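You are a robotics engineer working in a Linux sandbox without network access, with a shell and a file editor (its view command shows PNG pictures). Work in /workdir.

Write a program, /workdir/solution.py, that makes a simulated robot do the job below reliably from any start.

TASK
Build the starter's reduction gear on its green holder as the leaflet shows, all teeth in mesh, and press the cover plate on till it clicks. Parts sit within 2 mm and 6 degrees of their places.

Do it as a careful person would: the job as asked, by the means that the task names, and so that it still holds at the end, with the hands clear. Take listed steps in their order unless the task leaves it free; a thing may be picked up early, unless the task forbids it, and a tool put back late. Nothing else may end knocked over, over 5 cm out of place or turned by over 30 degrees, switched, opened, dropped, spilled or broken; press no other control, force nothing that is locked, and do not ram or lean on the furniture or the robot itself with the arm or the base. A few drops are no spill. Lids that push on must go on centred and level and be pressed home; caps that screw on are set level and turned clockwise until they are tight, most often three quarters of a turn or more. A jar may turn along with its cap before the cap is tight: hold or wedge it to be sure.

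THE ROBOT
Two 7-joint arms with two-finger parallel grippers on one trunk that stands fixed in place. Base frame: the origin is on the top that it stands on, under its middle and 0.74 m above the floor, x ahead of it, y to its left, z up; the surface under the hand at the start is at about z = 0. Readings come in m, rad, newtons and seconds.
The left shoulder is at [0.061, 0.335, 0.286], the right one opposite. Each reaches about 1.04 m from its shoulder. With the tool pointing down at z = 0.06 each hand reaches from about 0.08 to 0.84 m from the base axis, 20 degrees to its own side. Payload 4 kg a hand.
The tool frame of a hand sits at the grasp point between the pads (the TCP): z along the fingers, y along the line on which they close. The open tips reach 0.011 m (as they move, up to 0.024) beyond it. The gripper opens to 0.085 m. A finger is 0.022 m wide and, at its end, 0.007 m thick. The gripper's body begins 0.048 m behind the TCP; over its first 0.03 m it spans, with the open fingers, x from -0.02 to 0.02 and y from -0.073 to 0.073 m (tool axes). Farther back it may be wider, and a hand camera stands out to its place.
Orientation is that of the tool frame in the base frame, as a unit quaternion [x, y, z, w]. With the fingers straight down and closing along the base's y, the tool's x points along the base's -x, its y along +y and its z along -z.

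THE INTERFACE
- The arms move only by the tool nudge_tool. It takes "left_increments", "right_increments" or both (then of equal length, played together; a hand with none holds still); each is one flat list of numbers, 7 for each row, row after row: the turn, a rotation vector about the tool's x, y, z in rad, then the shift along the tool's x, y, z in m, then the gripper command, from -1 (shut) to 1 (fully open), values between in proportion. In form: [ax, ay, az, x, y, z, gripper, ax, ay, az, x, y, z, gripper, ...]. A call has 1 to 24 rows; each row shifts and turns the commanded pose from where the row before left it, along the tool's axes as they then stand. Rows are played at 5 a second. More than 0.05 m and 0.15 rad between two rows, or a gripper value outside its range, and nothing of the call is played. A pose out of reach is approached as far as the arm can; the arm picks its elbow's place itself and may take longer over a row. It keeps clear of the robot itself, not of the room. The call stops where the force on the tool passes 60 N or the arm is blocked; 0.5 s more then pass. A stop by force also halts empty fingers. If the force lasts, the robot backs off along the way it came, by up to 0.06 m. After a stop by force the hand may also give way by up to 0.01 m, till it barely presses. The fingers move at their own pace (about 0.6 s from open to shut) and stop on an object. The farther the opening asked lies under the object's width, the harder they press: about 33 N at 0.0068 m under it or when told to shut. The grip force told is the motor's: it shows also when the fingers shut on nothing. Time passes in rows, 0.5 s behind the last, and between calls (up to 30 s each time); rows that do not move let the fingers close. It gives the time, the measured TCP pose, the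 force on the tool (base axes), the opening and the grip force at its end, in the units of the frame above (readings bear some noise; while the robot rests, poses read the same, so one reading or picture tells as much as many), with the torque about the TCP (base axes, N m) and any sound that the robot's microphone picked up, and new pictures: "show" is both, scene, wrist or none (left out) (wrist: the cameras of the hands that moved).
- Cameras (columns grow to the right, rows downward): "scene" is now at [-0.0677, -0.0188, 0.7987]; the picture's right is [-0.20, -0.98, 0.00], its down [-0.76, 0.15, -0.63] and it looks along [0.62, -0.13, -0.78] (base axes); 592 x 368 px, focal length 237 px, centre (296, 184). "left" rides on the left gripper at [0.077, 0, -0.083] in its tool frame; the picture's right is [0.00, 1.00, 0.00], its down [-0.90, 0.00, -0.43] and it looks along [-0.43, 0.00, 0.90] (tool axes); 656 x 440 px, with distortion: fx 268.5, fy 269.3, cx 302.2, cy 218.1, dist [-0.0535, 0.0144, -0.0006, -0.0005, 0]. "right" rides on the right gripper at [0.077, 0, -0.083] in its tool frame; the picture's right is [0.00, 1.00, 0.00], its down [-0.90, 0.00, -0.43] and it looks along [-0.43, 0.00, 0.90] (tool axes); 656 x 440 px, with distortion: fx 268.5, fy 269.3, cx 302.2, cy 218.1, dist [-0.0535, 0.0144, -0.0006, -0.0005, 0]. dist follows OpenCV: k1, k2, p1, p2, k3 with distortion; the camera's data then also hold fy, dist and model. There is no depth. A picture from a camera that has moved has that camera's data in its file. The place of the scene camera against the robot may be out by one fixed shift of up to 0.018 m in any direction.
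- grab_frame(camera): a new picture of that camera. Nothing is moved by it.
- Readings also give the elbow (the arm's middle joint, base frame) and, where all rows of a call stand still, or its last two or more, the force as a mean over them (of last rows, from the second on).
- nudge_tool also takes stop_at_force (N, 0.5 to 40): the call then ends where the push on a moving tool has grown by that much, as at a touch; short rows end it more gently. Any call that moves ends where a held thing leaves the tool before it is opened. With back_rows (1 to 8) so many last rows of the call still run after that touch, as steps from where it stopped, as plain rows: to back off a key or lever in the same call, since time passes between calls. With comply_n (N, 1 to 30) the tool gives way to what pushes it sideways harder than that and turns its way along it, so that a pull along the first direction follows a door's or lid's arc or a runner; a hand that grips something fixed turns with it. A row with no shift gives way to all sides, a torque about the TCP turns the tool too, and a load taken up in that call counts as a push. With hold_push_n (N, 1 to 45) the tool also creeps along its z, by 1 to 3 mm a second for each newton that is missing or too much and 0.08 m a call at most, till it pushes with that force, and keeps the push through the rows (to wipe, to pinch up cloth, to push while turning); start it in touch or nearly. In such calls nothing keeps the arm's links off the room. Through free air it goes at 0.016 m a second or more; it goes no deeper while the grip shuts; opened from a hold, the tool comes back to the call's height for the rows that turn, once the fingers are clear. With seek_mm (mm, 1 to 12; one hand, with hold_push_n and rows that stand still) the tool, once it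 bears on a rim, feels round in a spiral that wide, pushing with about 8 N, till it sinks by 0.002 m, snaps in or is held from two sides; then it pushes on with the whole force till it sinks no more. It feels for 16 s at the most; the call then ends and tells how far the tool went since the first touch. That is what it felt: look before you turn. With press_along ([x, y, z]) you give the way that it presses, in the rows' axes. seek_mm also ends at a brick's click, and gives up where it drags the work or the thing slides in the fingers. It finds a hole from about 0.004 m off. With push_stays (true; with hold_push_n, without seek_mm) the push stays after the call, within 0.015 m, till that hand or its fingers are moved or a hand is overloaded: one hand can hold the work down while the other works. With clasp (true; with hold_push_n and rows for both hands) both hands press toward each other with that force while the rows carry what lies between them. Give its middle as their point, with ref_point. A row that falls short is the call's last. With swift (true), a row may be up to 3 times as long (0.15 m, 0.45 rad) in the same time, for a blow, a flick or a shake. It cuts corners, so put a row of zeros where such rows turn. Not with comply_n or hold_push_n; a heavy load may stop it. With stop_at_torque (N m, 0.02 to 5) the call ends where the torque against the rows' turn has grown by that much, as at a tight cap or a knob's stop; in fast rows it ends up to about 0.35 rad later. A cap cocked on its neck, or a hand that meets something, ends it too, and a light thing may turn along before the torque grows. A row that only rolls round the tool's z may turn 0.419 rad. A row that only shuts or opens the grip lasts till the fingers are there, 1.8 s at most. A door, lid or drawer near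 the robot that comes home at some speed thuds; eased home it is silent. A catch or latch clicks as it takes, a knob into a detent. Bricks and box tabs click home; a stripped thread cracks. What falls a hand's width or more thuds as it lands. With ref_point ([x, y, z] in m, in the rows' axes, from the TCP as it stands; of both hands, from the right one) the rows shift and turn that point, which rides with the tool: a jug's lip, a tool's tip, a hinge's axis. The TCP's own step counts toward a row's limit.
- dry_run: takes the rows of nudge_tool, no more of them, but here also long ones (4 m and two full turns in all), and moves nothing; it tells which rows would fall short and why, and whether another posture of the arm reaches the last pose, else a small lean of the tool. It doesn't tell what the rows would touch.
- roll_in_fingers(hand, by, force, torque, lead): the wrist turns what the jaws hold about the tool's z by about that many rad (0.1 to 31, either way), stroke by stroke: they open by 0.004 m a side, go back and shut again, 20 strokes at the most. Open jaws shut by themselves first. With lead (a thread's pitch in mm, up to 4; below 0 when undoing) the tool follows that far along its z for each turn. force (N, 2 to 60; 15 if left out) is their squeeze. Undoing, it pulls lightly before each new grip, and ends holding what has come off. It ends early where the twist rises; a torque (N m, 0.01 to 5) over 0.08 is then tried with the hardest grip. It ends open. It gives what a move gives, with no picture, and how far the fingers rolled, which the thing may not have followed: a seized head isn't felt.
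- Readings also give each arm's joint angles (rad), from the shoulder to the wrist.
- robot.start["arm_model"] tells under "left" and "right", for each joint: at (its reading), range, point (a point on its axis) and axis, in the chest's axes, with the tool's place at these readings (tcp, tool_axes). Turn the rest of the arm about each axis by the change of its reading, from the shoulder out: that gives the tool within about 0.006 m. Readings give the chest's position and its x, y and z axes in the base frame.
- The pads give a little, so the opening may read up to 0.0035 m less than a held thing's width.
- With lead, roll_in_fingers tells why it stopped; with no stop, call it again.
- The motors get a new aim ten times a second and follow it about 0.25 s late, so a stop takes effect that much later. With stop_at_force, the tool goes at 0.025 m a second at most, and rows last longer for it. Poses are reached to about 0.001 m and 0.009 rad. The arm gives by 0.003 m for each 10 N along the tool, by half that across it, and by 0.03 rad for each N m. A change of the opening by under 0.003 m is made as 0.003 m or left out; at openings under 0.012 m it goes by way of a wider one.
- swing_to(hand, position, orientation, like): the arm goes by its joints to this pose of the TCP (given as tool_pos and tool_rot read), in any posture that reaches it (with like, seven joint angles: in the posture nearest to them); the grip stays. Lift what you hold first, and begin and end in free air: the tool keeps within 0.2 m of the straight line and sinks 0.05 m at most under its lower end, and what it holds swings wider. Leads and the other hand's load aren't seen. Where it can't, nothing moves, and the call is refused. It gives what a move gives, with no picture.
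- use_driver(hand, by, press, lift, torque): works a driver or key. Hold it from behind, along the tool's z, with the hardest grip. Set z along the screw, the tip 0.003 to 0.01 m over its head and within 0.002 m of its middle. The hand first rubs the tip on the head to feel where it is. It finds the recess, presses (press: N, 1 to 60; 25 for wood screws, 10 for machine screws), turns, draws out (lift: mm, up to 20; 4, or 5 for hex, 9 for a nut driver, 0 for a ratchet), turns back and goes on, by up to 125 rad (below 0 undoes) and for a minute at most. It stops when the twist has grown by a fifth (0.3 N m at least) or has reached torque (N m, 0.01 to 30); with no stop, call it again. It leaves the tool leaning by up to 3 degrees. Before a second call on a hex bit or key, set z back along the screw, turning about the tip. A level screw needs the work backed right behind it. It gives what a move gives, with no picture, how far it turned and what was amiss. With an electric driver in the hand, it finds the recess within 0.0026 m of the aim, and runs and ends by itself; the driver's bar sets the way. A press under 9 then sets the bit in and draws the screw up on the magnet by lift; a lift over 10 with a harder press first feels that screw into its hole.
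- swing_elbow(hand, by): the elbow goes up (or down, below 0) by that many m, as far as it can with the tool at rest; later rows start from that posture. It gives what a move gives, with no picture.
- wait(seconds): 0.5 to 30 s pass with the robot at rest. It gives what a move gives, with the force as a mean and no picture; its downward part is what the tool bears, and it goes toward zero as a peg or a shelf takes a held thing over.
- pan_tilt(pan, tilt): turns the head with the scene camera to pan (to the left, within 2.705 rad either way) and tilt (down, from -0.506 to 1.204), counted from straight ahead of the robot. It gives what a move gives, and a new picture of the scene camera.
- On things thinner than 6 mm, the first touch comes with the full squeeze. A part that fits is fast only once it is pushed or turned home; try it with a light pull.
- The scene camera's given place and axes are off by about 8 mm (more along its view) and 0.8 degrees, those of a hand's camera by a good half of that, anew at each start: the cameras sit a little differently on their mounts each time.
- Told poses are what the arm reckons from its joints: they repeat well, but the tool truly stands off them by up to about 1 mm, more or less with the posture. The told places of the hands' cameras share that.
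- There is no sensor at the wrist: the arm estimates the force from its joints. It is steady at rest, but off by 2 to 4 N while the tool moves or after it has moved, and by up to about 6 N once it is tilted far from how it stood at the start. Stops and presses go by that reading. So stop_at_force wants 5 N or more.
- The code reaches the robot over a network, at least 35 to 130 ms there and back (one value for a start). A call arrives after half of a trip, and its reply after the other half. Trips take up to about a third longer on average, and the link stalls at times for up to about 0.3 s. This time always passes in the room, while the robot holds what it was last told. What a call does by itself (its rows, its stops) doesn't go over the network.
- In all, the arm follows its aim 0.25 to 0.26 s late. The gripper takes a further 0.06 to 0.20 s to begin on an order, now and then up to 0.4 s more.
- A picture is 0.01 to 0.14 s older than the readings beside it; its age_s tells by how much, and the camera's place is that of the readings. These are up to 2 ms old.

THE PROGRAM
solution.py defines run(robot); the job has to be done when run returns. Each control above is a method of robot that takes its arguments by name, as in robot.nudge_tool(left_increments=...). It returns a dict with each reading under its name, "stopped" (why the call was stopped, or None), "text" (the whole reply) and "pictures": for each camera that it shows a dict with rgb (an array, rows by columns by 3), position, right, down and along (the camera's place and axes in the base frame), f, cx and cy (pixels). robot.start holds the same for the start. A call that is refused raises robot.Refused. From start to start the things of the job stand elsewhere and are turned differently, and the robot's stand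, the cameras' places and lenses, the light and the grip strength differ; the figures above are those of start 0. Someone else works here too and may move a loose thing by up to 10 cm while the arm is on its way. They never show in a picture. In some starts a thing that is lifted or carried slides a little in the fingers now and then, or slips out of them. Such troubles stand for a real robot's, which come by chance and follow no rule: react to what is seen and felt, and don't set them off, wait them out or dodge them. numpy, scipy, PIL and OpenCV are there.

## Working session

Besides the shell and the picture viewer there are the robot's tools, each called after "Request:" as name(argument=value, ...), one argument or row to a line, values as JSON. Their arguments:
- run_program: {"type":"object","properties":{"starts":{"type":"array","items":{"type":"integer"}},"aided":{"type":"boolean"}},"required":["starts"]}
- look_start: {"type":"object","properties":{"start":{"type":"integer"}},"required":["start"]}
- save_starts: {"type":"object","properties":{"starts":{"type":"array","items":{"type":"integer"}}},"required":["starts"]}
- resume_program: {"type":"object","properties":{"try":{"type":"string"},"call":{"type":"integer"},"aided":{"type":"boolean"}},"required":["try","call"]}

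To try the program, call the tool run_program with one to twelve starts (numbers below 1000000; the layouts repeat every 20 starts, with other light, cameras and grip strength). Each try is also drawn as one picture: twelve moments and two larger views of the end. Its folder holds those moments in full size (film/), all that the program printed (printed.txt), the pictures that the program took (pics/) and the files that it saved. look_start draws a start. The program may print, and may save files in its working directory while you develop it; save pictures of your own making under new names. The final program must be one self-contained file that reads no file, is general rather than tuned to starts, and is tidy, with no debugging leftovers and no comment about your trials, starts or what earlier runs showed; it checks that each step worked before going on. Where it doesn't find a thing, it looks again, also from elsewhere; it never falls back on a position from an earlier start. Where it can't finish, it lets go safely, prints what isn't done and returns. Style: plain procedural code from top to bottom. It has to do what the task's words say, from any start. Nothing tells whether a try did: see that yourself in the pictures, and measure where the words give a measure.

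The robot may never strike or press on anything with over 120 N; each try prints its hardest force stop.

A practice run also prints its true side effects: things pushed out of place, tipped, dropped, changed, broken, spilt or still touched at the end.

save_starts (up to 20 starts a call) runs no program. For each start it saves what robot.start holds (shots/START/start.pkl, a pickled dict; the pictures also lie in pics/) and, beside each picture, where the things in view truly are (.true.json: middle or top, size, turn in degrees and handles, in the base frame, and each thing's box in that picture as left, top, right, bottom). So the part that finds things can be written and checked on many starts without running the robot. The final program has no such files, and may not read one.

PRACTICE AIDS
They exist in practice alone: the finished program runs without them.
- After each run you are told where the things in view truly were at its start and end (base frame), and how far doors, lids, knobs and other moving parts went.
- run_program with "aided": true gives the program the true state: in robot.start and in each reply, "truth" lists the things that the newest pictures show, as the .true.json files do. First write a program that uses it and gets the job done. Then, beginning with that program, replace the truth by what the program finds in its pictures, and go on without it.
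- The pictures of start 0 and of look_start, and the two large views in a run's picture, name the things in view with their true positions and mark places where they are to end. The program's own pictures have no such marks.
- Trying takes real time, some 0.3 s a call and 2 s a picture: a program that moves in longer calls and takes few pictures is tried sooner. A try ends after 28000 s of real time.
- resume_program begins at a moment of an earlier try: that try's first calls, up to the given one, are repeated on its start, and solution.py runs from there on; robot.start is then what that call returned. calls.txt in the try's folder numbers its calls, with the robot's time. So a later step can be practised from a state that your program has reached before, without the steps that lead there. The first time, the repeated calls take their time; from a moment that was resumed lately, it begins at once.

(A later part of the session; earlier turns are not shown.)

```bash
cd /workdir && cat runs/022_start0/log.txt | cut -c1-260 | head -120; ls runs/022_start0
```

```text
[46 92s] STOCK {'left': array([357.4 , -39.7 ,  -0.61,   0.  ]), 'right': array([357.54, -39.05,   0.14,   0.  ])} [467.54 184.66   0.     1.48] [530.03  -3.38   0.    -0.02]
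[46 92s]    case(323,113)0.86 carrier(507,297)0.90 ring(467,56)0.88 bush(322,-183)0.92 bush(194,-180)0.88 bush(370,-157)0.84 planet(467,-48)0.97 planet(406,-189)0.98 planet(244,-255)0.99 sun(462,143)0.85 cover(462,-366)0.96 damper(228,-89)0.92 damper(202,80)0.
[47 92s]  choose case ('right', '(285.1 108.0 57.8 | -1.433 0.000 0.000)', 0)
[49 116s]  revisit case (322.6 113.2 0.3 | 5.674 0.000 0.000) -> ('case', '(322.1 113.8 0.2 | 5.673 0.000 0.000)', np.float64(0.93))
[50 116s]  choose case ('right', '(284.6 108.7 57.7 | -1.434 0.000 0.000)', 0)
[53 123s]    move grasp r (285.0 108.4 82.6 | -1.434 0.002 -0.001) e (0.4 -0.3 -0.1 | 0.000 0.002 -0.001) F [1.6, -0.1, 1.2] w 20.5 {'stop_at_force': 12}  
[53 123s]   refine 1 (-0.2 -0.2 0.1 | -0.001 0.000 0.000) 0.87
[53 123s]   refine 2 (-0.1 -0.1 0.1 | 0.001 0.000 0.000) 0.88
[54 125s]    move grasp r (285.3 108.3 57.3 | -1.434 0.002 -0.001) e (0.7 -0.3 -0.5 | -0.001 0.002 -0.001) F [0.4, -0.1, 2.0] w 20.5 {'stop_at_force': 9}  
[57 130s]  grasp True w 8.0 (0.1 37.8 -57.2 | 0.824 -0.002 -0.002)
[59 132s]  gear True (357.1 -39.0 0.3 | 0.003) pin 0.000
[59 132s]   inhand (-0.4 0.2 0.1 | 0.015 -0.001 -0.001) 0.86
[66 140s]    move insert r (329.9 -65.3 107.1 | -0.821 0.003 0.001) e (0.4 -0.5 0.1 | -0.001 -0.000 0.001) F [-0.4, -1.6, -1.5] w 8.0 {'stop_at_force': 6}  
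[66 140s]  insert True (0.4 -0.5 1.6 | -0.001 -0.000 0.001)
[70 145s]    move press_home r (356.9 -38.5 120.3 | -0.823 0.000 -0.004) e (-0.2 0.5 -0.3 | -0.002 0.000 -0.004) F [0.8, -0.9, 2.1] w 70.1 {'stop_at_force': 8}  
[71 148s]    move press_home r (357.6 -38.0 109.2 | -0.821 0.000 0.000) e (0.5 1.0 4.6 | 0.000 0.000 0.000) F [0.4, -1.5, 1.4] w 70.1 {'stop_at_force': 7} row 9 (right hand): the force on the tool changed by as much as was asked; the  
[73 150s]  press True
[73 150s] BUILT case True real 203
[77 157s]  choose carrier ('left', '(503.8 295.5 78.2 | 2.365 0.011 -0.044)', 0)
[79 162s]  revisit carrier (506.8 297.3 -1.0 | 1.667 -0.020 -0.040) -> ('carrier', '(502.4 296.7 -0.9 | 1.681 -0.018 0.025)', np.float64(0.81))
[80 162s]  choose carrier ('left', '(504.6 295.5 78.4 | 2.380 -0.030 0.008)', 0)
[83 178s]    move grasp l (505.4 296.8 96.9 | 2.385 -0.033 0.009) e (0.8 1.3 -0.0 | 0.006 -0.003 0.001) F [1.9, 0.8, 0.2] w 63.4 {'stop_at_force': 12}  
[83 178s]   refine 1 (0.7 1.2 -0.9 | -0.032 -0.008 -0.013) 0.78
[83 178s]   refine 2 (1.7 0.9 -0.2 | 0.001 -0.011 -0.028) 0.76
[84 180s]    move grasp l (504.9 296.3 77.5 | 2.381 -0.023 -0.014) e (0.7 1.0 -0.7 | 0.000 -0.002 0.007) F [2.1, 1.9, 1.7] w 63.4 {'stop_at_force': 9}  
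[87 184s]  grasp True w 51.5 (-0.3 -0.0 -79.7 | -0.698 -0.001 0.001)
[88 184s] DRY left hand would fall short: row 2, 3 (row 2: joint 1 at its end (1 is at the shoulder); short by 0.034 m and 0.0 rad; another posture of the arm reaches the last pose)
[89 184s] DRY left hand would fall short: row 2, 3 (row 2: joint 1 at its end (1 is at the shoulder); short by 0.078 m and 0.105 rad; another posture of the arm reaches the last pose)
[90 184s] DRY left hand would fall short: row 2, 3 (row 2: joint 1 at its end (1 is at the shoulder); short by 0.006 m and 0.0 rad; another posture of the arm reaches the last pose)
[91 184s] DRY left hand would fall short: row 3, 4 (row 3: joint 1 at its end (1 is at the shoulder); short by 0.124 m and 0.332 rad; another posture of the arm reaches the last pose)
[93 188s]  gear True (357.0 -39.4 -1.0 | 0.007) pin 0.000
[93 188s]   inhand (0.2 2.2 0.0 | 0.028 0.022 0.026) 0.7
[94 188s] DRY left hand would fall short: row 2, 3 (row 2: joint 1 at its end (1 is at the shoulder); short by 0.098 m and 0.052 rad; another posture of the arm reaches the last pose)
[95 188s] DRY left hand would fall short: row 2, 3 (row 2: joint 1 at its end (1 is at the shoulder); short by 0.098 m and 0.384 rad; another posture of the arm reaches the last pose)
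[96 188s] DRY left hand would fall short: row 2, 3 (row 2: joint 1 at its end (1 is at the shoulder); short by 0.098 m and 0.279 rad; another posture of the arm reaches the last pose)
[97 188s] DRY left hand would fall short: row 2, 3 (row 2: joint 1 at its end (1 is at the shoulder); short by 0.098 m and 0.716 rad; another posture of the arm reaches the last pose)
[98 188s] DRY left hand would fall short: row 2, 3 (row 2: joint 1 at its end (1 is at the shoulder); short by 0.098 m and 0.628 rad; another posture of the arm reaches the last pose)
[99 188s] DRY left hand would fall short: row 2, 3 (row 2: joint 1 at its end (1 is at the shoulder); short by 0.098 m and 1.047 rad; another posture of the arm reaches the last pose)
[100 188s] DRY left hand would fall short: row 2, 3 (row 2: joint 1 at its end (1 is at the shoulder); short by 0.098 m and 0.96 rad; another posture of the arm reaches the last pose)
[101 188s] DRY left hand would fall short: row 2, 3 (row 2: joint 1 at its end (1 is at the shoulder); short by 0.098 m and 1.379 rad; another posture of the arm reaches the last pose)
[102 188s] DRY left hand would fall short: row 2, 3, 4 (row 2: joint 1 at its end (1 is at the shoulder); short by 0.044 m and 0.75 rad; another posture of the arm reaches the last pose)
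[103 188s] DRY left hand would fall short: row 2, 3, 4 (row 2: joint 1 at its end (1 is at the shoulder); short by 0.045 m and 0.908 rad; another posture of the arm reaches the last pose)
[104 188s] DRY left hand would fall short: row 2, 3, 4 (row 2: joint 1 at its end (1 is at the shoulder); short by 0.046 m and 1.117 rad; another posture of the arm reaches the last pose)
[105 188s] DRY left hand would fall short: row 2, 3, 4 (row 2: joint 1 at its end (1 is at the shoulder); short by 0.046 m and 1.222 rad; another posture of the arm reaches the last pose)
[106 188s] DRY left hand would fall short: row 2, 3 (row 2: joint 1 at its end (1 is at the shoulder); short by 0.098 m and 1.274 rad; another posture of the arm reaches the last pose)
[107 188s] DRY left hand would fall short: row 2, 3, 4 (row 2: joint 1 at its end (1 is at the shoulder); short by 0.047 m and 1.449 rad; another posture of the arm reaches the last pose)
[108 188s] DRY left hand would fall short: row 2, 3, 4 (row 2: joint 1 at its end (1 is at the shoulder); short by 0.046 m and 0.733 rad; another posture of the arm reaches the last pose)
[109 188s] DRY left hand would fall short: row 2, 3, 4, 5 (row 2: joint 1 at its end (1 is at the shoulder); short by 0.03 m and 0.977 rad; another posture of the arm reaches the last pose)
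[110 188s] DRY left hand would fall short: row 2, 3, 4 (row 2: joint 1 at its end (1 is at the shoulder); short by 0.044 m and 0.855 rad; another posture of the arm reaches the last pose)
[111 188s] DRY left hand would fall short: row 2, 3, 4, 5 (row 2: joint 1 at its end (1 is at the shoulder); short by 0.03 m and 1.1 rad; another posture of the arm reaches the last pose)
[113 190s] DRY left hand would fall short: row 2, 3 (row 2: joint 1 at its end (1 is at the shoulder); short by 0.209 m and 0.122 rad; another posture of the arm reaches the last pose)
[114 190s] DRY left hand would fall short: row 2, 3 (row 2: joint 1 at its end (1 is at the shoulder); short by 0.201 m and 0.593 rad; another posture of the arm reaches the last pose)
[115 190s] DRY left hand would fall short: row 2, 3 (row 2: joint 1 at its end (1 is at the shoulder); short by 0.21 m and 0.855 rad; another posture of the arm reaches the last pose)
[116 190s] DRY left hand would fall short: row 2, 3, 4 (row 2: joint 1 at its end (1 is at the shoulder); short by 0.099 m and 0.75 rad; another posture of the arm reaches the last pose)
[117 190s] DRY left hand would fall short: row 2, 3 (row 2: joint 1 at its end (1 is at the shoulder); short by 0.223 m and 0.122 rad; another posture of the arm reaches the last pose)
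[118 190s] DRY left hand would fall short: row 2, 3 (row 2: joint 1 at its end (1 is at the shoulder); short by 0.178 m and 0.122 rad; another posture of the arm reaches the last pose)
[122 194s]    move put_down l (306.2 136.6 84.8 | 1.479 0.000 0.000) e (-0.7 0.5 -0.3 | -0.005 -0.001 -0.000) F [-0.8, 0.6, 0.4] w 51.5 {'stop_at_force': 9}  
[123 196s]    move put_down l (307.1 136.1 78.9 | 1.487 -0.000 -0.003) e (0.2 -0.0 0.8 | 0.004 -0.001 -0.003) F [0.4, 1.2, 4.8] w 51.5 {'stop_at_force': 6}  
[125 199s]  PUT DOWN
[126 199s]  choose carrier ('left', '(306.9 135.8 78.7 | 1.484 0.000 0.000)', 0)
[128 201s]  revisit carrier (306.9 135.8 -0.6 | 0.785 0.000 0.000) -> ('carrier', '(303.2 133.5 -1.3 | 0.795 0.040 -0.006)', np.float64(0.79))
[129 201s]  choose carrier ('left', '(305.1 136.0 77.9 | 1.494 0.034 0.021)', 0)
[132 217s]    move grasp l (305.3 136.2 95.6 | 1.499 0.032 0.024) e (0.2 0.2 -0.8 | 0.005 -0.002 0.003) F [1.3, 0.4, 0.0] w 64.0 {'stop_at_force': 12}  
[132 217s]   refine 1 (0.1 3.5 -0.0 | -0.004 -0.042 0.041) 0.8
[132 217s]   refine 2 (0.1 3.8 -0.2 | -0.002 -0.044 0.044) 0.77
[133 219s]    move grasp l (304.9 134.9 77.4 | 1.487 -0.031 0.025) e (-0.3 -0.0 -0.4 | -0.004 -0.004 -0.000) F [-0.3, 0.1, 1.8] w 64.0 {'stop_at_force': 9}  
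[136 224s]  grasp True w 51.5 (-0.2 0.0 -79.1 | -0.698 0.003 -0.002)
[138 226s]  gear True (356.9 -39.6 -1.2 | 0.008) pin 0.000
[138 226s]   inhand (-0.1 -0.8 -0.3 | -0.003 0.001 -0.010) 0.7
[139 226s] DRY left hand would fall short: row 2, 3 (row 2: joint 1 at its end (1 is at the shoulder); short by 0.097 m and 0.0 rad; another posture of the arm reaches the last pose)
[140 226s] DRY left hand would fall short: row 2, 3 (row 2: joint 1 at its end (1 is at the shoulder); short by 0.097 m and 0.332 rad; another posture of the arm reaches the last pose)
[141 226s] DRY left hand would fall short: row 2, 3 (row 2: joint 1 at its end (1 is at the shoulder); short by 0.097 m and 0.332 rad; another posture of the arm reaches the last pose)
[142 226s] DRY left hand would fall short: row 2, 3 (row 2: joint 1 at its end (1 is at the shoulder); short by 0.095 m and 0.646 rad; another posture of the arm reaches the last pose)
[143 226s] DRY left hand would fall short: row 2, 3 (row 2: joint 1 at its end (1 is at the shoulder); short by 0.096 m and 0.663 rad; another posture of the arm reaches the last pose)
[144 226s] DRY left hand would fall short: row 2, 3 (row 2: joint 1 at its end (1 is at the shoulder); short by 0.096 m and 0.96 rad; another posture of the arm reaches the last pose)
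[145 226s] DRY left hand would fall short: row 2, 3 (row 2: joint 1 at its end (1 is at the shoulder); short by 0.096 m and 0.995 rad; another posture of the arm reaches the last pose)
[146 226s] DRY left hand would fall short: row 2, 3 (row 2: joint 1 at its end (1 is at the shoulder); short by 0.096 m and 1.309 rad; another posture of the arm reaches the last pose)
[147 226s] DRY left hand would fall short: row 2, 3, 4 (row 2: joint 1 at its end (1 is at the shoulder); short by 0.044 m and 0.716 rad; another posture of the arm reaches the last pose)
[148 226s] DRY left hand would fall short: row 2, 3, 4 (row 2: joint 1 at its end (1 is at the shoulder); short by 0.043 m and 0.838 rad; another posture of the arm reaches the last pose)
[149 226s] DRY left hand would fall short: row 2, 3, 4 (row 2: joint 1 at its end (1 is at the shoulder); short by 0.045 m and 1.047 rad; another posture of the arm reaches the last pose)
[150 226s] DRY left hand would fall short: row 2, 3, 4 (row 2: joint 1 at its end (1 is at the shoulder); short by 0.044 m and 1.187 rad; another posture of the arm reaches the last pose)
[151 226s] DRY left hand would fall short: row 2, 3 (row 2: joint 1 at its end (1 is at the shoulder); short by 0.095 m and 1.292 rad; another posture of the arm reaches the last pose)
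[152 226s] DRY left hand would fall short: row 2, 3, 4 (row 2: joint 1 at its end (1 is at the shoulder); short by 0.043 m and 1.257 rad; another posture of the arm reaches the last pose)
[153 226s] DRY left hand would fall short: row 2, 3, 4 (row 2: joint 1 at its end (1 is at the shoulder); short by 0.044 m and 0.733 rad; another posture of the arm reaches the last pose)
[154 226s] DRY left hand would fall short: row 2, 3, 4, 5 (row 2: joint 1 at its end (1 is at the shoulder); short by 0.027 m and 0.873 rad; another posture of the arm reaches the last pose)
[155 226s] DRY left hand would fall short: row 2, 3, 4 (row 2: joint 1 at its end (1 is at the shoulder); short by 0.045 m and 0.908 rad; another posture of the arm reaches the last pose)
[156 226s] DRY left hand would fall short: row 2, 3, 4, 5 (row 2: joint 1 at its end (1 is at the shoulder); short by 0.027 m and 0.995 rad; another posture of the arm reaches the last pose)
[158 228s] DRY left hand would fall short: row 2, 3 (row 2: joint 1 at its end (1 is at the shoulder); short by 0.201 m and 0.07 rad; another posture of the arm reaches the last pose)
[159 228s] DRY left hand would fall short: row 2, 3 (row 2: joint 1 at its end (1 is at the shoulder); short by 0.201 m and 0.803 rad; another posture of the arm reaches the last pose)
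[160 228s] DRY left hand would fall short: row 2, 3 (row 2: joint 1 at its end (1 is at the shoulder); short by 0.201 m and 0.646 rad; another posture of the arm reaches the last pose)
[161 228s] DRY left hand would fall short: row 2, 3, 4 (row 2: joint 1 at its end (1 is at the shoulder); short by 0.087 m and 0.663 rad; another posture of the arm reaches the last pose)
[162 228s] DRY left hand would fall short: row 2, 3 (row 2: joint 1 at its end (1 is at the shoulder); short by 0.216 m and 0.087 rad; another posture of the arm reaches the last pose)
[163 228s] DRY left hand would fall short: row 2, 3 (row 2: joint 1 at its end (1 is at the shoulder); short by 0.171 m and 0.087 rad; another posture of the arm reaches the last pose)
[167 232s]    move put_down l (307.3 135.7 84.5 | 1.485 -0.003 0.000) e (0.4 -0.0 -0.0 | 0.001 0.001 0.000) F [-0.5, 1.0, 0.6] w 51.5 {'stop_at_force': 9}  
[168 234s]    move put_down l (307.6 135.7 77.9 | 1.485 -0.003 0.000) e (0.7 -0.0 0.4 | 0.001 0.001 0.000) F [0.5, 0.7, 0.5] w 51.5 {'stop_at_force': 6}  
[170 236s]  PUT DOWN
[171 236s]  choose carrier ('left', '(306.9 135.8 78.7 | 1.484 0.000 0.000)', 0)
[173 239s]  revisit carrier (306.9 135.8 -0.6 | 0.785 0.000 0.000) -> ('carrier', '(311.1 131.4 -1.0 | 0.827 0.011 -0.047)', np.float64(0.77))
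[174 239s]  choose carrier ('left', '(308.9 134.6 78.2 | 1.525 0.039 -0.029)', 0)
[177 253s]    move grasp l (309.2 134.9 96.3 | 1.522 0.039 -0.026) e (0.3 0.3 -0.4 | -0.003 0.000 0.003) F [1.4, 0.1, 2.3] w 64.0 {'stop_at_force': 12}  
[177 253s]   refine 1 (-1.7 4.4 -0.9 | 0.007 -0.030 0.068) 0.76
[177 253s]   refine 2 (-1.2 3.0 -0.4 | -0.004 -0.022 0.047) 0.72
[178 255s]    move grasp l (309.6 133.8 78.4 | 1.523 -0.006 -0.011) e (0.3 0.0 0.5 | 0.001 0.002 -0.004) F [0.7, 1.8, -0.1] w 64.0 {'stop_at_force': 9}  
[181 260s]  grasp True w 51.8 (0.1 0.0 -79.8 | -0.698 -0.002 0.001)
[183 262s]  gear True (357.0 -39.6 -1.1 | 0.007) pin 0.000
[183 262s]   inhand (0.2 0.7 0.3 | -0.004 -0.003 0.015) 0.68
[184 262s] DRY left hand would fall short: row 2, 3 (row 2: joint 1 at its end (1 is at the shoulder); short by 0.098 m and 0.0 rad; another posture of the arm reaches the last pose)
[185 262s] DRY left hand would fall short: row 2, 3 (row 2: joint 1 at its end (1 is at the shoulder); short by 0.098 m and 0.332 rad; another posture of the arm reaches the last pose)
[186 262s] DRY left hand would fall short: row 2, 3 (row 2: joint 1 at its end (1 is at the shoulder); short by 0.098 m and 0.332 rad; another posture of the arm reaches the last pose)
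[187 262s] DRY left hand would fall short: row 2, 3 (row 2: joint 1 at its end (1 is at the shoulder); short by 0.098 m and 0.663 rad; another posture of the arm reaches the last pose)
[188 262s] DRY left hand would fall short: row 2, 3 (row 2: joint 1 at its end (1 is at the shoulder); short by 0.098 m and 0.663 rad; another posture of the arm reaches the last pose)
[189 262s] DRY left hand would fall short: row 2, 3 (row 2: joint 1 at its end (1 is at the shoulder); short by 0.098 m and 0.995 rad; another posture of the arm reaches the last pose)
[190 262s] DRY left hand would fall short: row 2, 3 (row 2: joint 1 at its end (1 is at the shoulder); short by 0.098 m and 0.995 rad; another posture of the arm reaches the last pose)
[191 262s] DRY left hand would fall short: row 2, 3 (row 2: joint 1 at its end (1 is at the shoulder); short by 0.098 m and 1.326 rad; another posture of the arm reaches the last pose)
[192 262s] DRY left hand would fall short: row 2, 3, 4 (row 2: joint 1 at its end (1 is at the shoulder); short by 0.044 m and 0.716 rad; another posture of the arm reaches the last pose)
[193 262s] DRY left hand would fall short: row 2, 3, 4 (row 2: joint 1 at its end (1 is at the shoulder); short by 0.047 m and 0.925 rad; another posture of the arm reaches the last pose)
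[194 262s] DRY left hand would fall short: row 2, 3, 4 (row 2: joint 1 at its end (1 is at the shoulder); short by 0.047 m and 1.065 rad; another posture of the arm reaches the last pose)
[195 262s] DRY left hand would fall short: row 2, 3, 4 (row 2: joint 1 at its end (1 is at the shoulder); short by 0.047 m and 1.257 rad; another posture of the arm reaches the last pose)
[196 262s] DRY left hand would fall short: row 2, 3 (row 2: joint 1 at its end (1 is at the shoulder); short by 0.098 m and 1.326 rad; another posture of the arm reaches the last pose)
[197 262s] DRY left hand would fall short: row 2, 3, 4 (row 2: joint 1 at its end (1 is at the shoulder); short by 0.046 m and 1.379 rad; another posture of the arm reaches the last pose)
calls.txt
film
film.png
log.txt
pics
printed.txt
solution.py
state0046.pkl
state0073.pkl
state0440.pkl
views.pkl
```

```bash
cd /workdir && cat src/10_head.py src/15_shapes.py src/17_parts.py src/20_motion.py
```

```text
"""Builds the starter's reduction gear on its green holder and presses the cover plate on.

Lengths are in mm and angles in rad. A hand's pose is (x, y, z, yaw, pitch, roll); at zero
angles the fingers point down and close along y, and the camera rides on the -x side.
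"""
import math

import cv2
import numpy as np
from scipy.optimize import least_squares
from scipy.spatial.transform import Rotation

TURN = 2 * math.pi
HANDS = ('left', 'right')
SIDE = {'left': 1, 'right': -1}
OTHER = {'left': 'right', 'right': 'left'}
SHOULDER = {'left': np.array([61.0, 335.0]), 'right': np.array([61.0, -335.0])}
FINGERS_DOWN = np.diag([-1.0, 1.0, -1.0])
OPEN = 85.0
SKY = 135.0  # everything on the table but the leaflet is lower than this

state = {}


# ---------------------------------------------------------------- shapes
# An outline is a list of points on visible edges, each with the edge's direction.

def polar(radius, angle):
    return radius * np.array([math.cos(angle), math.sin(angle)])


def nearest(angle, to, period=TURN):
    return angle + period * round((to - angle) / period)


def arc(radius, z, count, centre=(0, 0), start=0.0, end=TURN):
    a = start + (np.arange(count) + 0.5) / count * (end - start)
    return np.c_[centre[0] + radius * np.cos(a), centre[1] + radius * np.sin(a), np.full(count, z),
                 -np.sin(a), np.cos(a), np.zeros(count)]


def edge(a, b, count):
    a, b = np.array(a, float), np.array(b, float)
    share = (np.arange(count)[:, None] + 0.5) / count
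    return np.c_[a + share * (b - a), np.tile((b - a) / np.linalg.norm(b - a), (count, 1))]


def oblong(x0, x1, half, z, count, corner):
    return np.vstack([edge((x, corner - half, z), (x, half - corner, z), count) for x in (x0, x1)]
                     + [edge((x0 + corner, y, z), (x1 - corner, y, z), count) for y in (-half, half)])


def frame(place):
    """The matrix of a shift by (x, y, z) and a turn by (yaw, pitch, roll); left out angles are zero."""
    matrix = np.eye(4)
    matrix[:3, :3] = Rotation.from_euler('ZYX', np.r_[place[3:], 0, 0, 0][:3]).as_matrix()
    matrix[:3, 3] = place[:3]
    return matrix


def place_of(matrix):
    return np.r_[matrix[:3, 3], Rotation.from_matrix(matrix[:3, :3]).as_euler('ZYX')]


def moved(points, matrix):
    return points @ matrix[:3, :3].T + matrix[:3, 3]


def placed(outline, place):
    matrix = frame(place)
    return np.c_[moved(outline[:, :3], matrix), outline[:, 3:] @ matrix[:3, :3].T]


def turned(outline, yaw):
    return placed(outline, [0, 0, 0, yaw])


def walls(outline, bottom=0, step=6):
    """Points on the upright faces that go down from the outline."""
    return np.array([(x, y, z) for x, y, top in outline[:, :3]
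                     for z in np.linspace(bottom, top, math.ceil((top - bottom) / step) + 1)])


def mirrored(*pieces):
    outline = np.vstack(pieces)
    return np.vstack([outline, outline * [1, -1, 1, 1, -1, 1]])


def threefold(*pieces):
    return np.vstack([turned(np.vstack(pieces), k * TURN / 3) for k in range(3)])


def gripper_boxes(width):
    """Boxes (low corner, high corner) round the fingers, their links, the camera and the wrist, in tool axes."""
    tip, half = tip_reach(width), width / 2
    return np.array([[[-11.5, half, tip - 38], [11.5, half + 8, tip]],
                     [[-11.5, -half - 8, tip - 38], [11.5, -half, tip]],
                     [[-20, -half - 32, tip - 60], [20, half + 32, tip - 38]],
                     [[-20, -73, -100], [20, 73, tip - 60]],
                     [[-57, -45, -175], [100, 45, -82]],
                     [[-60, -60, -330], [60, 60, -175]]])


HOLDER = np.vstack([oblong(-50, 75, 60, 6, 16, 4), arc(30, 62, 48), arc(16.25, 60.3, 32)])
FINGERS = mirrored(edge((-11, 42.8, -21), (-11, 42.8, 7), 10), edge((-8, 42.8, 12.1), (8, 42.8, 12.1), 8),
                   edge((11, 44.25, -24), (11, 44.25, 8), 10), edge((11, 49.44, -24), (11, 49.44, 8), 10),
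                   edge((11, 45.2, -25.5), (11, 48.4, -25.5), 5), edge((11, 45.2, 8.5), (11, 48.4, 8.5), 5))


# ---------------------------------------------------------------- the parts
# A tint is a range of (warmth, greenness, lightness), each counted from that of the table.

GREY = (-0.8, -0.1, -0.25), (-0.17, 0.08, 2.0)
DARK = (-0.8, -0.1, -3.0), (-0.08, 0.08, -0.2)
BROWN = (0.08, -0.02, -0.6), (0.9, 0.14, 1.0)
WOOD = (-0.14, -0.06, -1.2), (0.4, 0.09, 0.7)
YELLOW = (-0.35, 0.07, -0.2), (0.9, 0.35, 2.0)

POCKET = mirrored(edge((47.3, 0, 44), (47.3, 6.6, 44), 3), edge((51.05, 0, 44), (51.05, 9, 44), 4),
                  edge((39.6, 8.3, 44), (46.3, 8.3, 44), 3), edge((42, 12.14, 44), (49, 12.14, 44), 4),
                  arc(42.05, 44, 12, start=0.33, end=TURN / 6), arc(35.4, 44, 12, start=0.16, end=TURN / 6))
CASE_RIM = turned(threefold(POCKET), TURN / 2)
EAR = np.vstack([arc(3.8, 22, 14, (56, 0)), arc(9, 22, 16, (56, 0), -1.3, 1.3),
                 mirrored(edge((49, 10.8, 22), (58, 8.8, 22), 6))])
RING = threefold(mirrored(arc(35, 14, 14, start=0.14, end=TURN / 6), edge((36, 3, 14), (45, 3, 14), 7),
                          edge((46, 0, 14), (46, 2, 14), 2)))
BUSH = np.vstack([arc(5.5, 11.5, 28), arc(3.2, 12, 16)])
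BLOCK = np.vstack([oblong(-64.5, 64.5, 29.5, 63, 50, 3), arc(7, 63, 25, (40, 0)), arc(7, 63, 25, (-40, 0))])
PIN = arc(2.4, 80, 12, (18.75, 0))

# Points on each thing's surface, in the axes in which it stands at the start.
BODY = {'case': walls(np.vstack([CASE_RIM[::2], EAR[::3]])),
        'carrier': np.vstack([walls(arc(26, 66, 30), 60), walls(arc(6, 60, 6)), walls(threefold(PIN[::3]), 66)]),
        'damper': walls(oblong(-4, 4, 8, 14, 3, 0)),
        'ring': walls(RING[::2]),
        'bush': walls(arc(5.5, 12, 8)),
        'planet': walls(arc(12.5, 12, 16)),
        'sun': np.vstack([walls(arc(6, 101, 8), 59), walls(arc(9, 76, 10), 63)]),
        'cover': walls(np.vstack([arc(42, 3, 48), arc(16, 13, 18)])),
        'block': walls(BLOCK[::2]),
        'holder': walls(np.vstack([oblong(-50, 75, 60, 8, 18, 0), arc(30, 62, 30), arc(6, 80, 6, (56, 0))])),
        'leaflet': np.array([(0.7 * z, y, z) for y in range(-220, 221, 11) for z in range(0, 271, 9)]),
        'robot': walls(np.vstack([arc(56, 30, 36, (-8, 0)), arc(40, 700, 20, (-20, 0)),
                                  *(arc(46, 330, 24, SHOULDER[hand]) for hand in HANDS)]), step=15),
        'wall': np.array([(400, y, z) for y in range(-900, 901, 36) for z in range(0, 750, 36)])}

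# In the order of the leaflet. count: how many there are; seat: the height of the part's axes when it is home;
# entry: how far above that it first meets the others; drop: how far above it is let go, at the least;
# lean: how far the hand may lean to put it in; top, tips: where, and how far open, the fingers press it home.
PARTS = {'case': {'count': 1, 'seat': 48, 'entry': 18, 'drop': 1.5, 'lean': 0.05, 'top': 92, 'tips': 70},
         'carrier': {'count': 1, 'seat': 11, 'entry': 60, 'drop': 20, 'lean': 0.95, 'top': 77, 'tips': 0},
         'damper': {'count': 3, 'seat': 78, 'entry': 14, 'drop': 4, 'lean': 0.05, 'top': 92, 'tips': 0},
         'ring': {'count': 1, 'seat': 78, 'entry': 14, 'drop': 4, 'lean': 0.05, 'top': 92, 'tips': 58},
         'bush': {'count': 3, 'seat': 77, 'entry': 14, 'drop': 4, 'lean': 0.05, 'top': 91.5, 'tips': 0},
         'planet': {'count': 3, 'seat': 77, 'entry': 15, 'drop': 4, 'lean': 0.05, 'top': 91.5, 'tips': 0},
         'sun': {'count': 1, 'seat': 14, 'entry': 13, 'drop': 5.5, 'lean': 0.95, 'top': 115, 'tips': 0},
         'cover': {'count': 1, 'seat': 92, 'entry': 24, 'drop': 6, 'lean': 0.05, 'top': 104, 'tips': 18}}
RIM = 92.0  # the height of the case's rim on the holder


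def form(kind, outline, period, tint, level, face, around, grips=(), width=0.0, bite=0.0, origin=(0, 0, 0), tilt=0.0):
    """One way in which a thing rests, in axes that stand level on the table.

    period: the turn after which it looks the same; level, face, around: the height and the radii at which its tint
    is, and is not, to be seen; grips: (x, y, z, yaw) where the fingers take it, at this width and with their tips
    this far (bite) beyond; origin: the place of the axes in which it stands; tilt: how far it may lean.
    """
    return {'kind': kind, 'outline': np.vstack(outline), 'period': period, 'tint': tint, 'level': level, 'face': face,
            'around': around, 'grips': grips, 'width': width, 'bite': bite, 'origin': origin, 'tilt': tilt}


def all_round(z, count=18, first=0.0):
    return [(0, 0, z, first + k * TURN / count) for k in range(count)]


WALL_GRIPS = [(*polar(37.8, k * TURN / 3 + by), 44, k * TURN / 3 + by + side * TURN / 4)
              for k in range(3) for by in (-0.3, 0, 0.3) for side in (-1, 1)]
CARRIER_LIES = (-49, 0, 5.7, 0, 1.25)
FORMS = [
    form('case', [CASE_RIM, EAR, arc(14, 22, 30)], TURN, GREY, 44, (24, 38.5), 70, WALL_GRIPS, 8.0, 11),
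    form('carrier', [arc(25.6, 66, 70), arc(3.3, 66, 12), threefold(PIN)], TURN / 3, GREY, 66, (10, 22), 36,
         all_round(63), 51.6, 4.5, tilt=0.1),
    form('carrier', [mirrored(edge((-47, 6, 6), (2, 6, 22), 20)), edge((-50.5, -4, 11), (-50.5, 4, 11), 8),
                     *(placed(arc(25.6, z, 30, start=1.4, end=4.9), CARRIER_LIES) for z in (60, 66))],
         TURN, GREY, 22, (1, 4), 62, [(10.8, 0, 25.6, yaw) for yaw in (0, TURN / 2)], 51.6, 8, CARRIER_LIES),
    form('damper', [oblong(-4, 4, 8, 14, 8, 0.8)], TURN / 2, DARK, 12, (1, 3), 15, all_round(14, 2, TURN / 4), 8.2, 5.5),
    form('ring', [RING], TURN / 3, GREY, 14, (32,), 19, all_round(14, 6), 70.3, 5.5),
    form('bush', [BUSH], 0, BROWN, 11, (4.4,), 10, all_round(12), 11.0, 4.8),
    form('planet', [arc(5.6, 12, 36)], 0, GREY, 12, (7.5, 9.5), 18, all_round(12), 24.3, 4.8),
    form('sun', [arc(5.6, 101, 36)], 0, GREY, 101, (2, 4), 15, all_round(101), 11.7, 16),
    form('cover', [arc(42, 3, 80), arc(8, 13, 24)], 0, YELLOW, 4, (22, 36), 50, all_round(13), 32.0, 7.5)]
STANDING = {shape['kind']: shape for shape in reversed(FORMS)}


# ---------------------------------------------------------------- moving the hands

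def pose(x, y, z, yaw=0.0, pitch=0.0, roll=0.0):
    return np.array([x, y, z, yaw, pitch, roll], float)


def axes_of(q):
    return Rotation.from_euler('ZYX', q[3:]).as_matrix() @ FINGERS_DOWN


def raised(q, by):
    return q + pose(0, 0, by)


def at_height(q, z):
    return raised(q, z - q[2])


def tip_reach(width):
    """How far the finger tips stand beyond the grasp point at this opening."""
    return math.sqrt(57.5 ** 2 - (37 - (OPEN - width) / 2) ** 2) - 33


def middle_yaw(hand, xy):
    """The yaw at which the wrist is half way through its range."""
    x, y = xy[:2] - SHOULDER[hand]
    return math.atan2(y, x) + SIDE[hand] * math.pi


def measured(hand):
    """The hand's pose as read, its yaw counted on through whole turns of the wrist."""
    reply = state['reply']
    turn = Rotation.from_quat(reply[hand + '_tool_rot']).as_matrix() @ FINGERS_DOWN
    q = np.r_[np.array(reply[hand + '_tool_pos']) * 1000, Rotation.from_matrix(turn).as_euler('ZYX')]
    q[3] = nearest(q[3], middle_yaw(hand, q) - SIDE[hand] * reply[hand + '_joint angles'][6])
    return q


def opening(hand):
    return state['reply'][hand + '_width'] * 1000


def stations(start, poses, step, turn):
    path = [start]
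    for goal in poses:
        way = goal - path[-1]
        count = max(1, math.ceil(max(np.linalg.norm(way[:3]) / step, np.abs(way[3:]).sum() / turn)))
        path += list(np.linspace(path[-1], goal, count + 1)[1:])
    return path


def increments(hand, path):
    grip = float(np.clip(2 * state['width'][hand] / OPEN - 1, -1, 1))
    rows = []
    for a, b in zip(path, path[1:]):
        back = axes_of(a).T
        rows += [*Rotation.from_matrix(back @ axes_of(b)).as_rotvec(), *(back @ (b - a)[:3] / 1000), grip]
    return {hand + '_increments': [float(value) for value in rows]}


def play(hand, path, **options):
    state['reply'] = state['robot'].nudge_tool(**increments(hand, path), **options)
    state['heard'] += ' ' + str(state['reply'].get('heard', ''))
    return state['reply']['stopped']


def move(hand, poses, step=45.0, show='none', **options):
    """Takes the hand through the poses and tells whether it came to the last of them."""
    ahead = stations(state['aim'][hand], poses, step, 0.14)[1:]
    retries = 2
    while ahead:
        part, ahead = ahead[:23], ahead[23:]
        stopped = play(hand, [state['aim'][hand], *part, part[-1]], show='none' if ahead else show, **options)
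        here = measured(hand)
        miss = here - part[-1]
        if not stopped and np.abs(miss[:3]).max() < 2.5 and np.abs(miss[3:]).max() < 0.03:
            state['aim'][hand] = part[-1] + 0.3 * miss
            continue
        state['aim'][hand] = here
        if stopped or not retries:
            return False
        retries -= 1
        passed = int(np.argmin([np.linalg.norm((q - here) * pose(1, 1, 1, 300, 300, 300)) for q in part]))
        ahead = stations(here, part[passed:] + ahead, 45.01, 0.1401)[1:]
    return True


def reachable(hand, poses):
    path = stations(state['aim'][hand], poses, 400.0, 1.6)
    try:
        return 'every row is in reach' in state['robot'].dry_run(**increments(hand, path))['text']
    except state['robot'].Refused:
        return False


def route(hand, goal, height):
    """Up to the height, across to above the goal and down to it; round the hand's own shoulder, if that is near."""
    start = state['aim'][hand]
    across = np.linspace(at_height(start, max(start[2], height)), at_height(goal, max(goal[2], height)), 7)
    out = across[:, :2] - SHOULDER[hand]
    radius, bearing = np.linalg.norm(out, axis=1), np.arctan2(out[:, 1], out[:, 0])
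    if radius.min() > min(280, radius[0], radius[-1]) - 5:
        return [across[0], across[-1], goal]
    across[:, :2] = SHOULDER[hand] + [polar(*place) for place in np.linspace((radius[0], bearing[0]),
                                                                             (radius[-1], bearing[-1]), 7)]
    return [*across, goal]


def set_fingers(hand, width, show='none'):
    state['width'][hand] = width
    play(hand, [state['aim'][hand]] * 3, show=show)


def trim(hand, goal, tolerance, lead=(0, 0, 0)):
    """Steps the hand about till the point that it leads (in its own axes) reads this close to where it should be."""
    for _ in range(4):
        miss = moved(np.array(lead), frame(goal)) - moved(np.array(lead), frame(measured(hand)))
        if np.hypot(*miss[:2]) < tolerance:
            return
        aim = goal + pose(*(0.3 * miss[:2]), 0)
        move(hand, [raised(aim, 2), aim])


def bear_down(hand, force, **options):
    """Pushes straight down with this force."""
    down = axes_of(state['aim'][hand]).T @ [0, 0, -1]
    play(hand, [state['aim'][hand]] * 7, hold_push_n=force, press_along=[float(part) for part in down], **options)
    state['aim'][hand] = measured(hand)
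```

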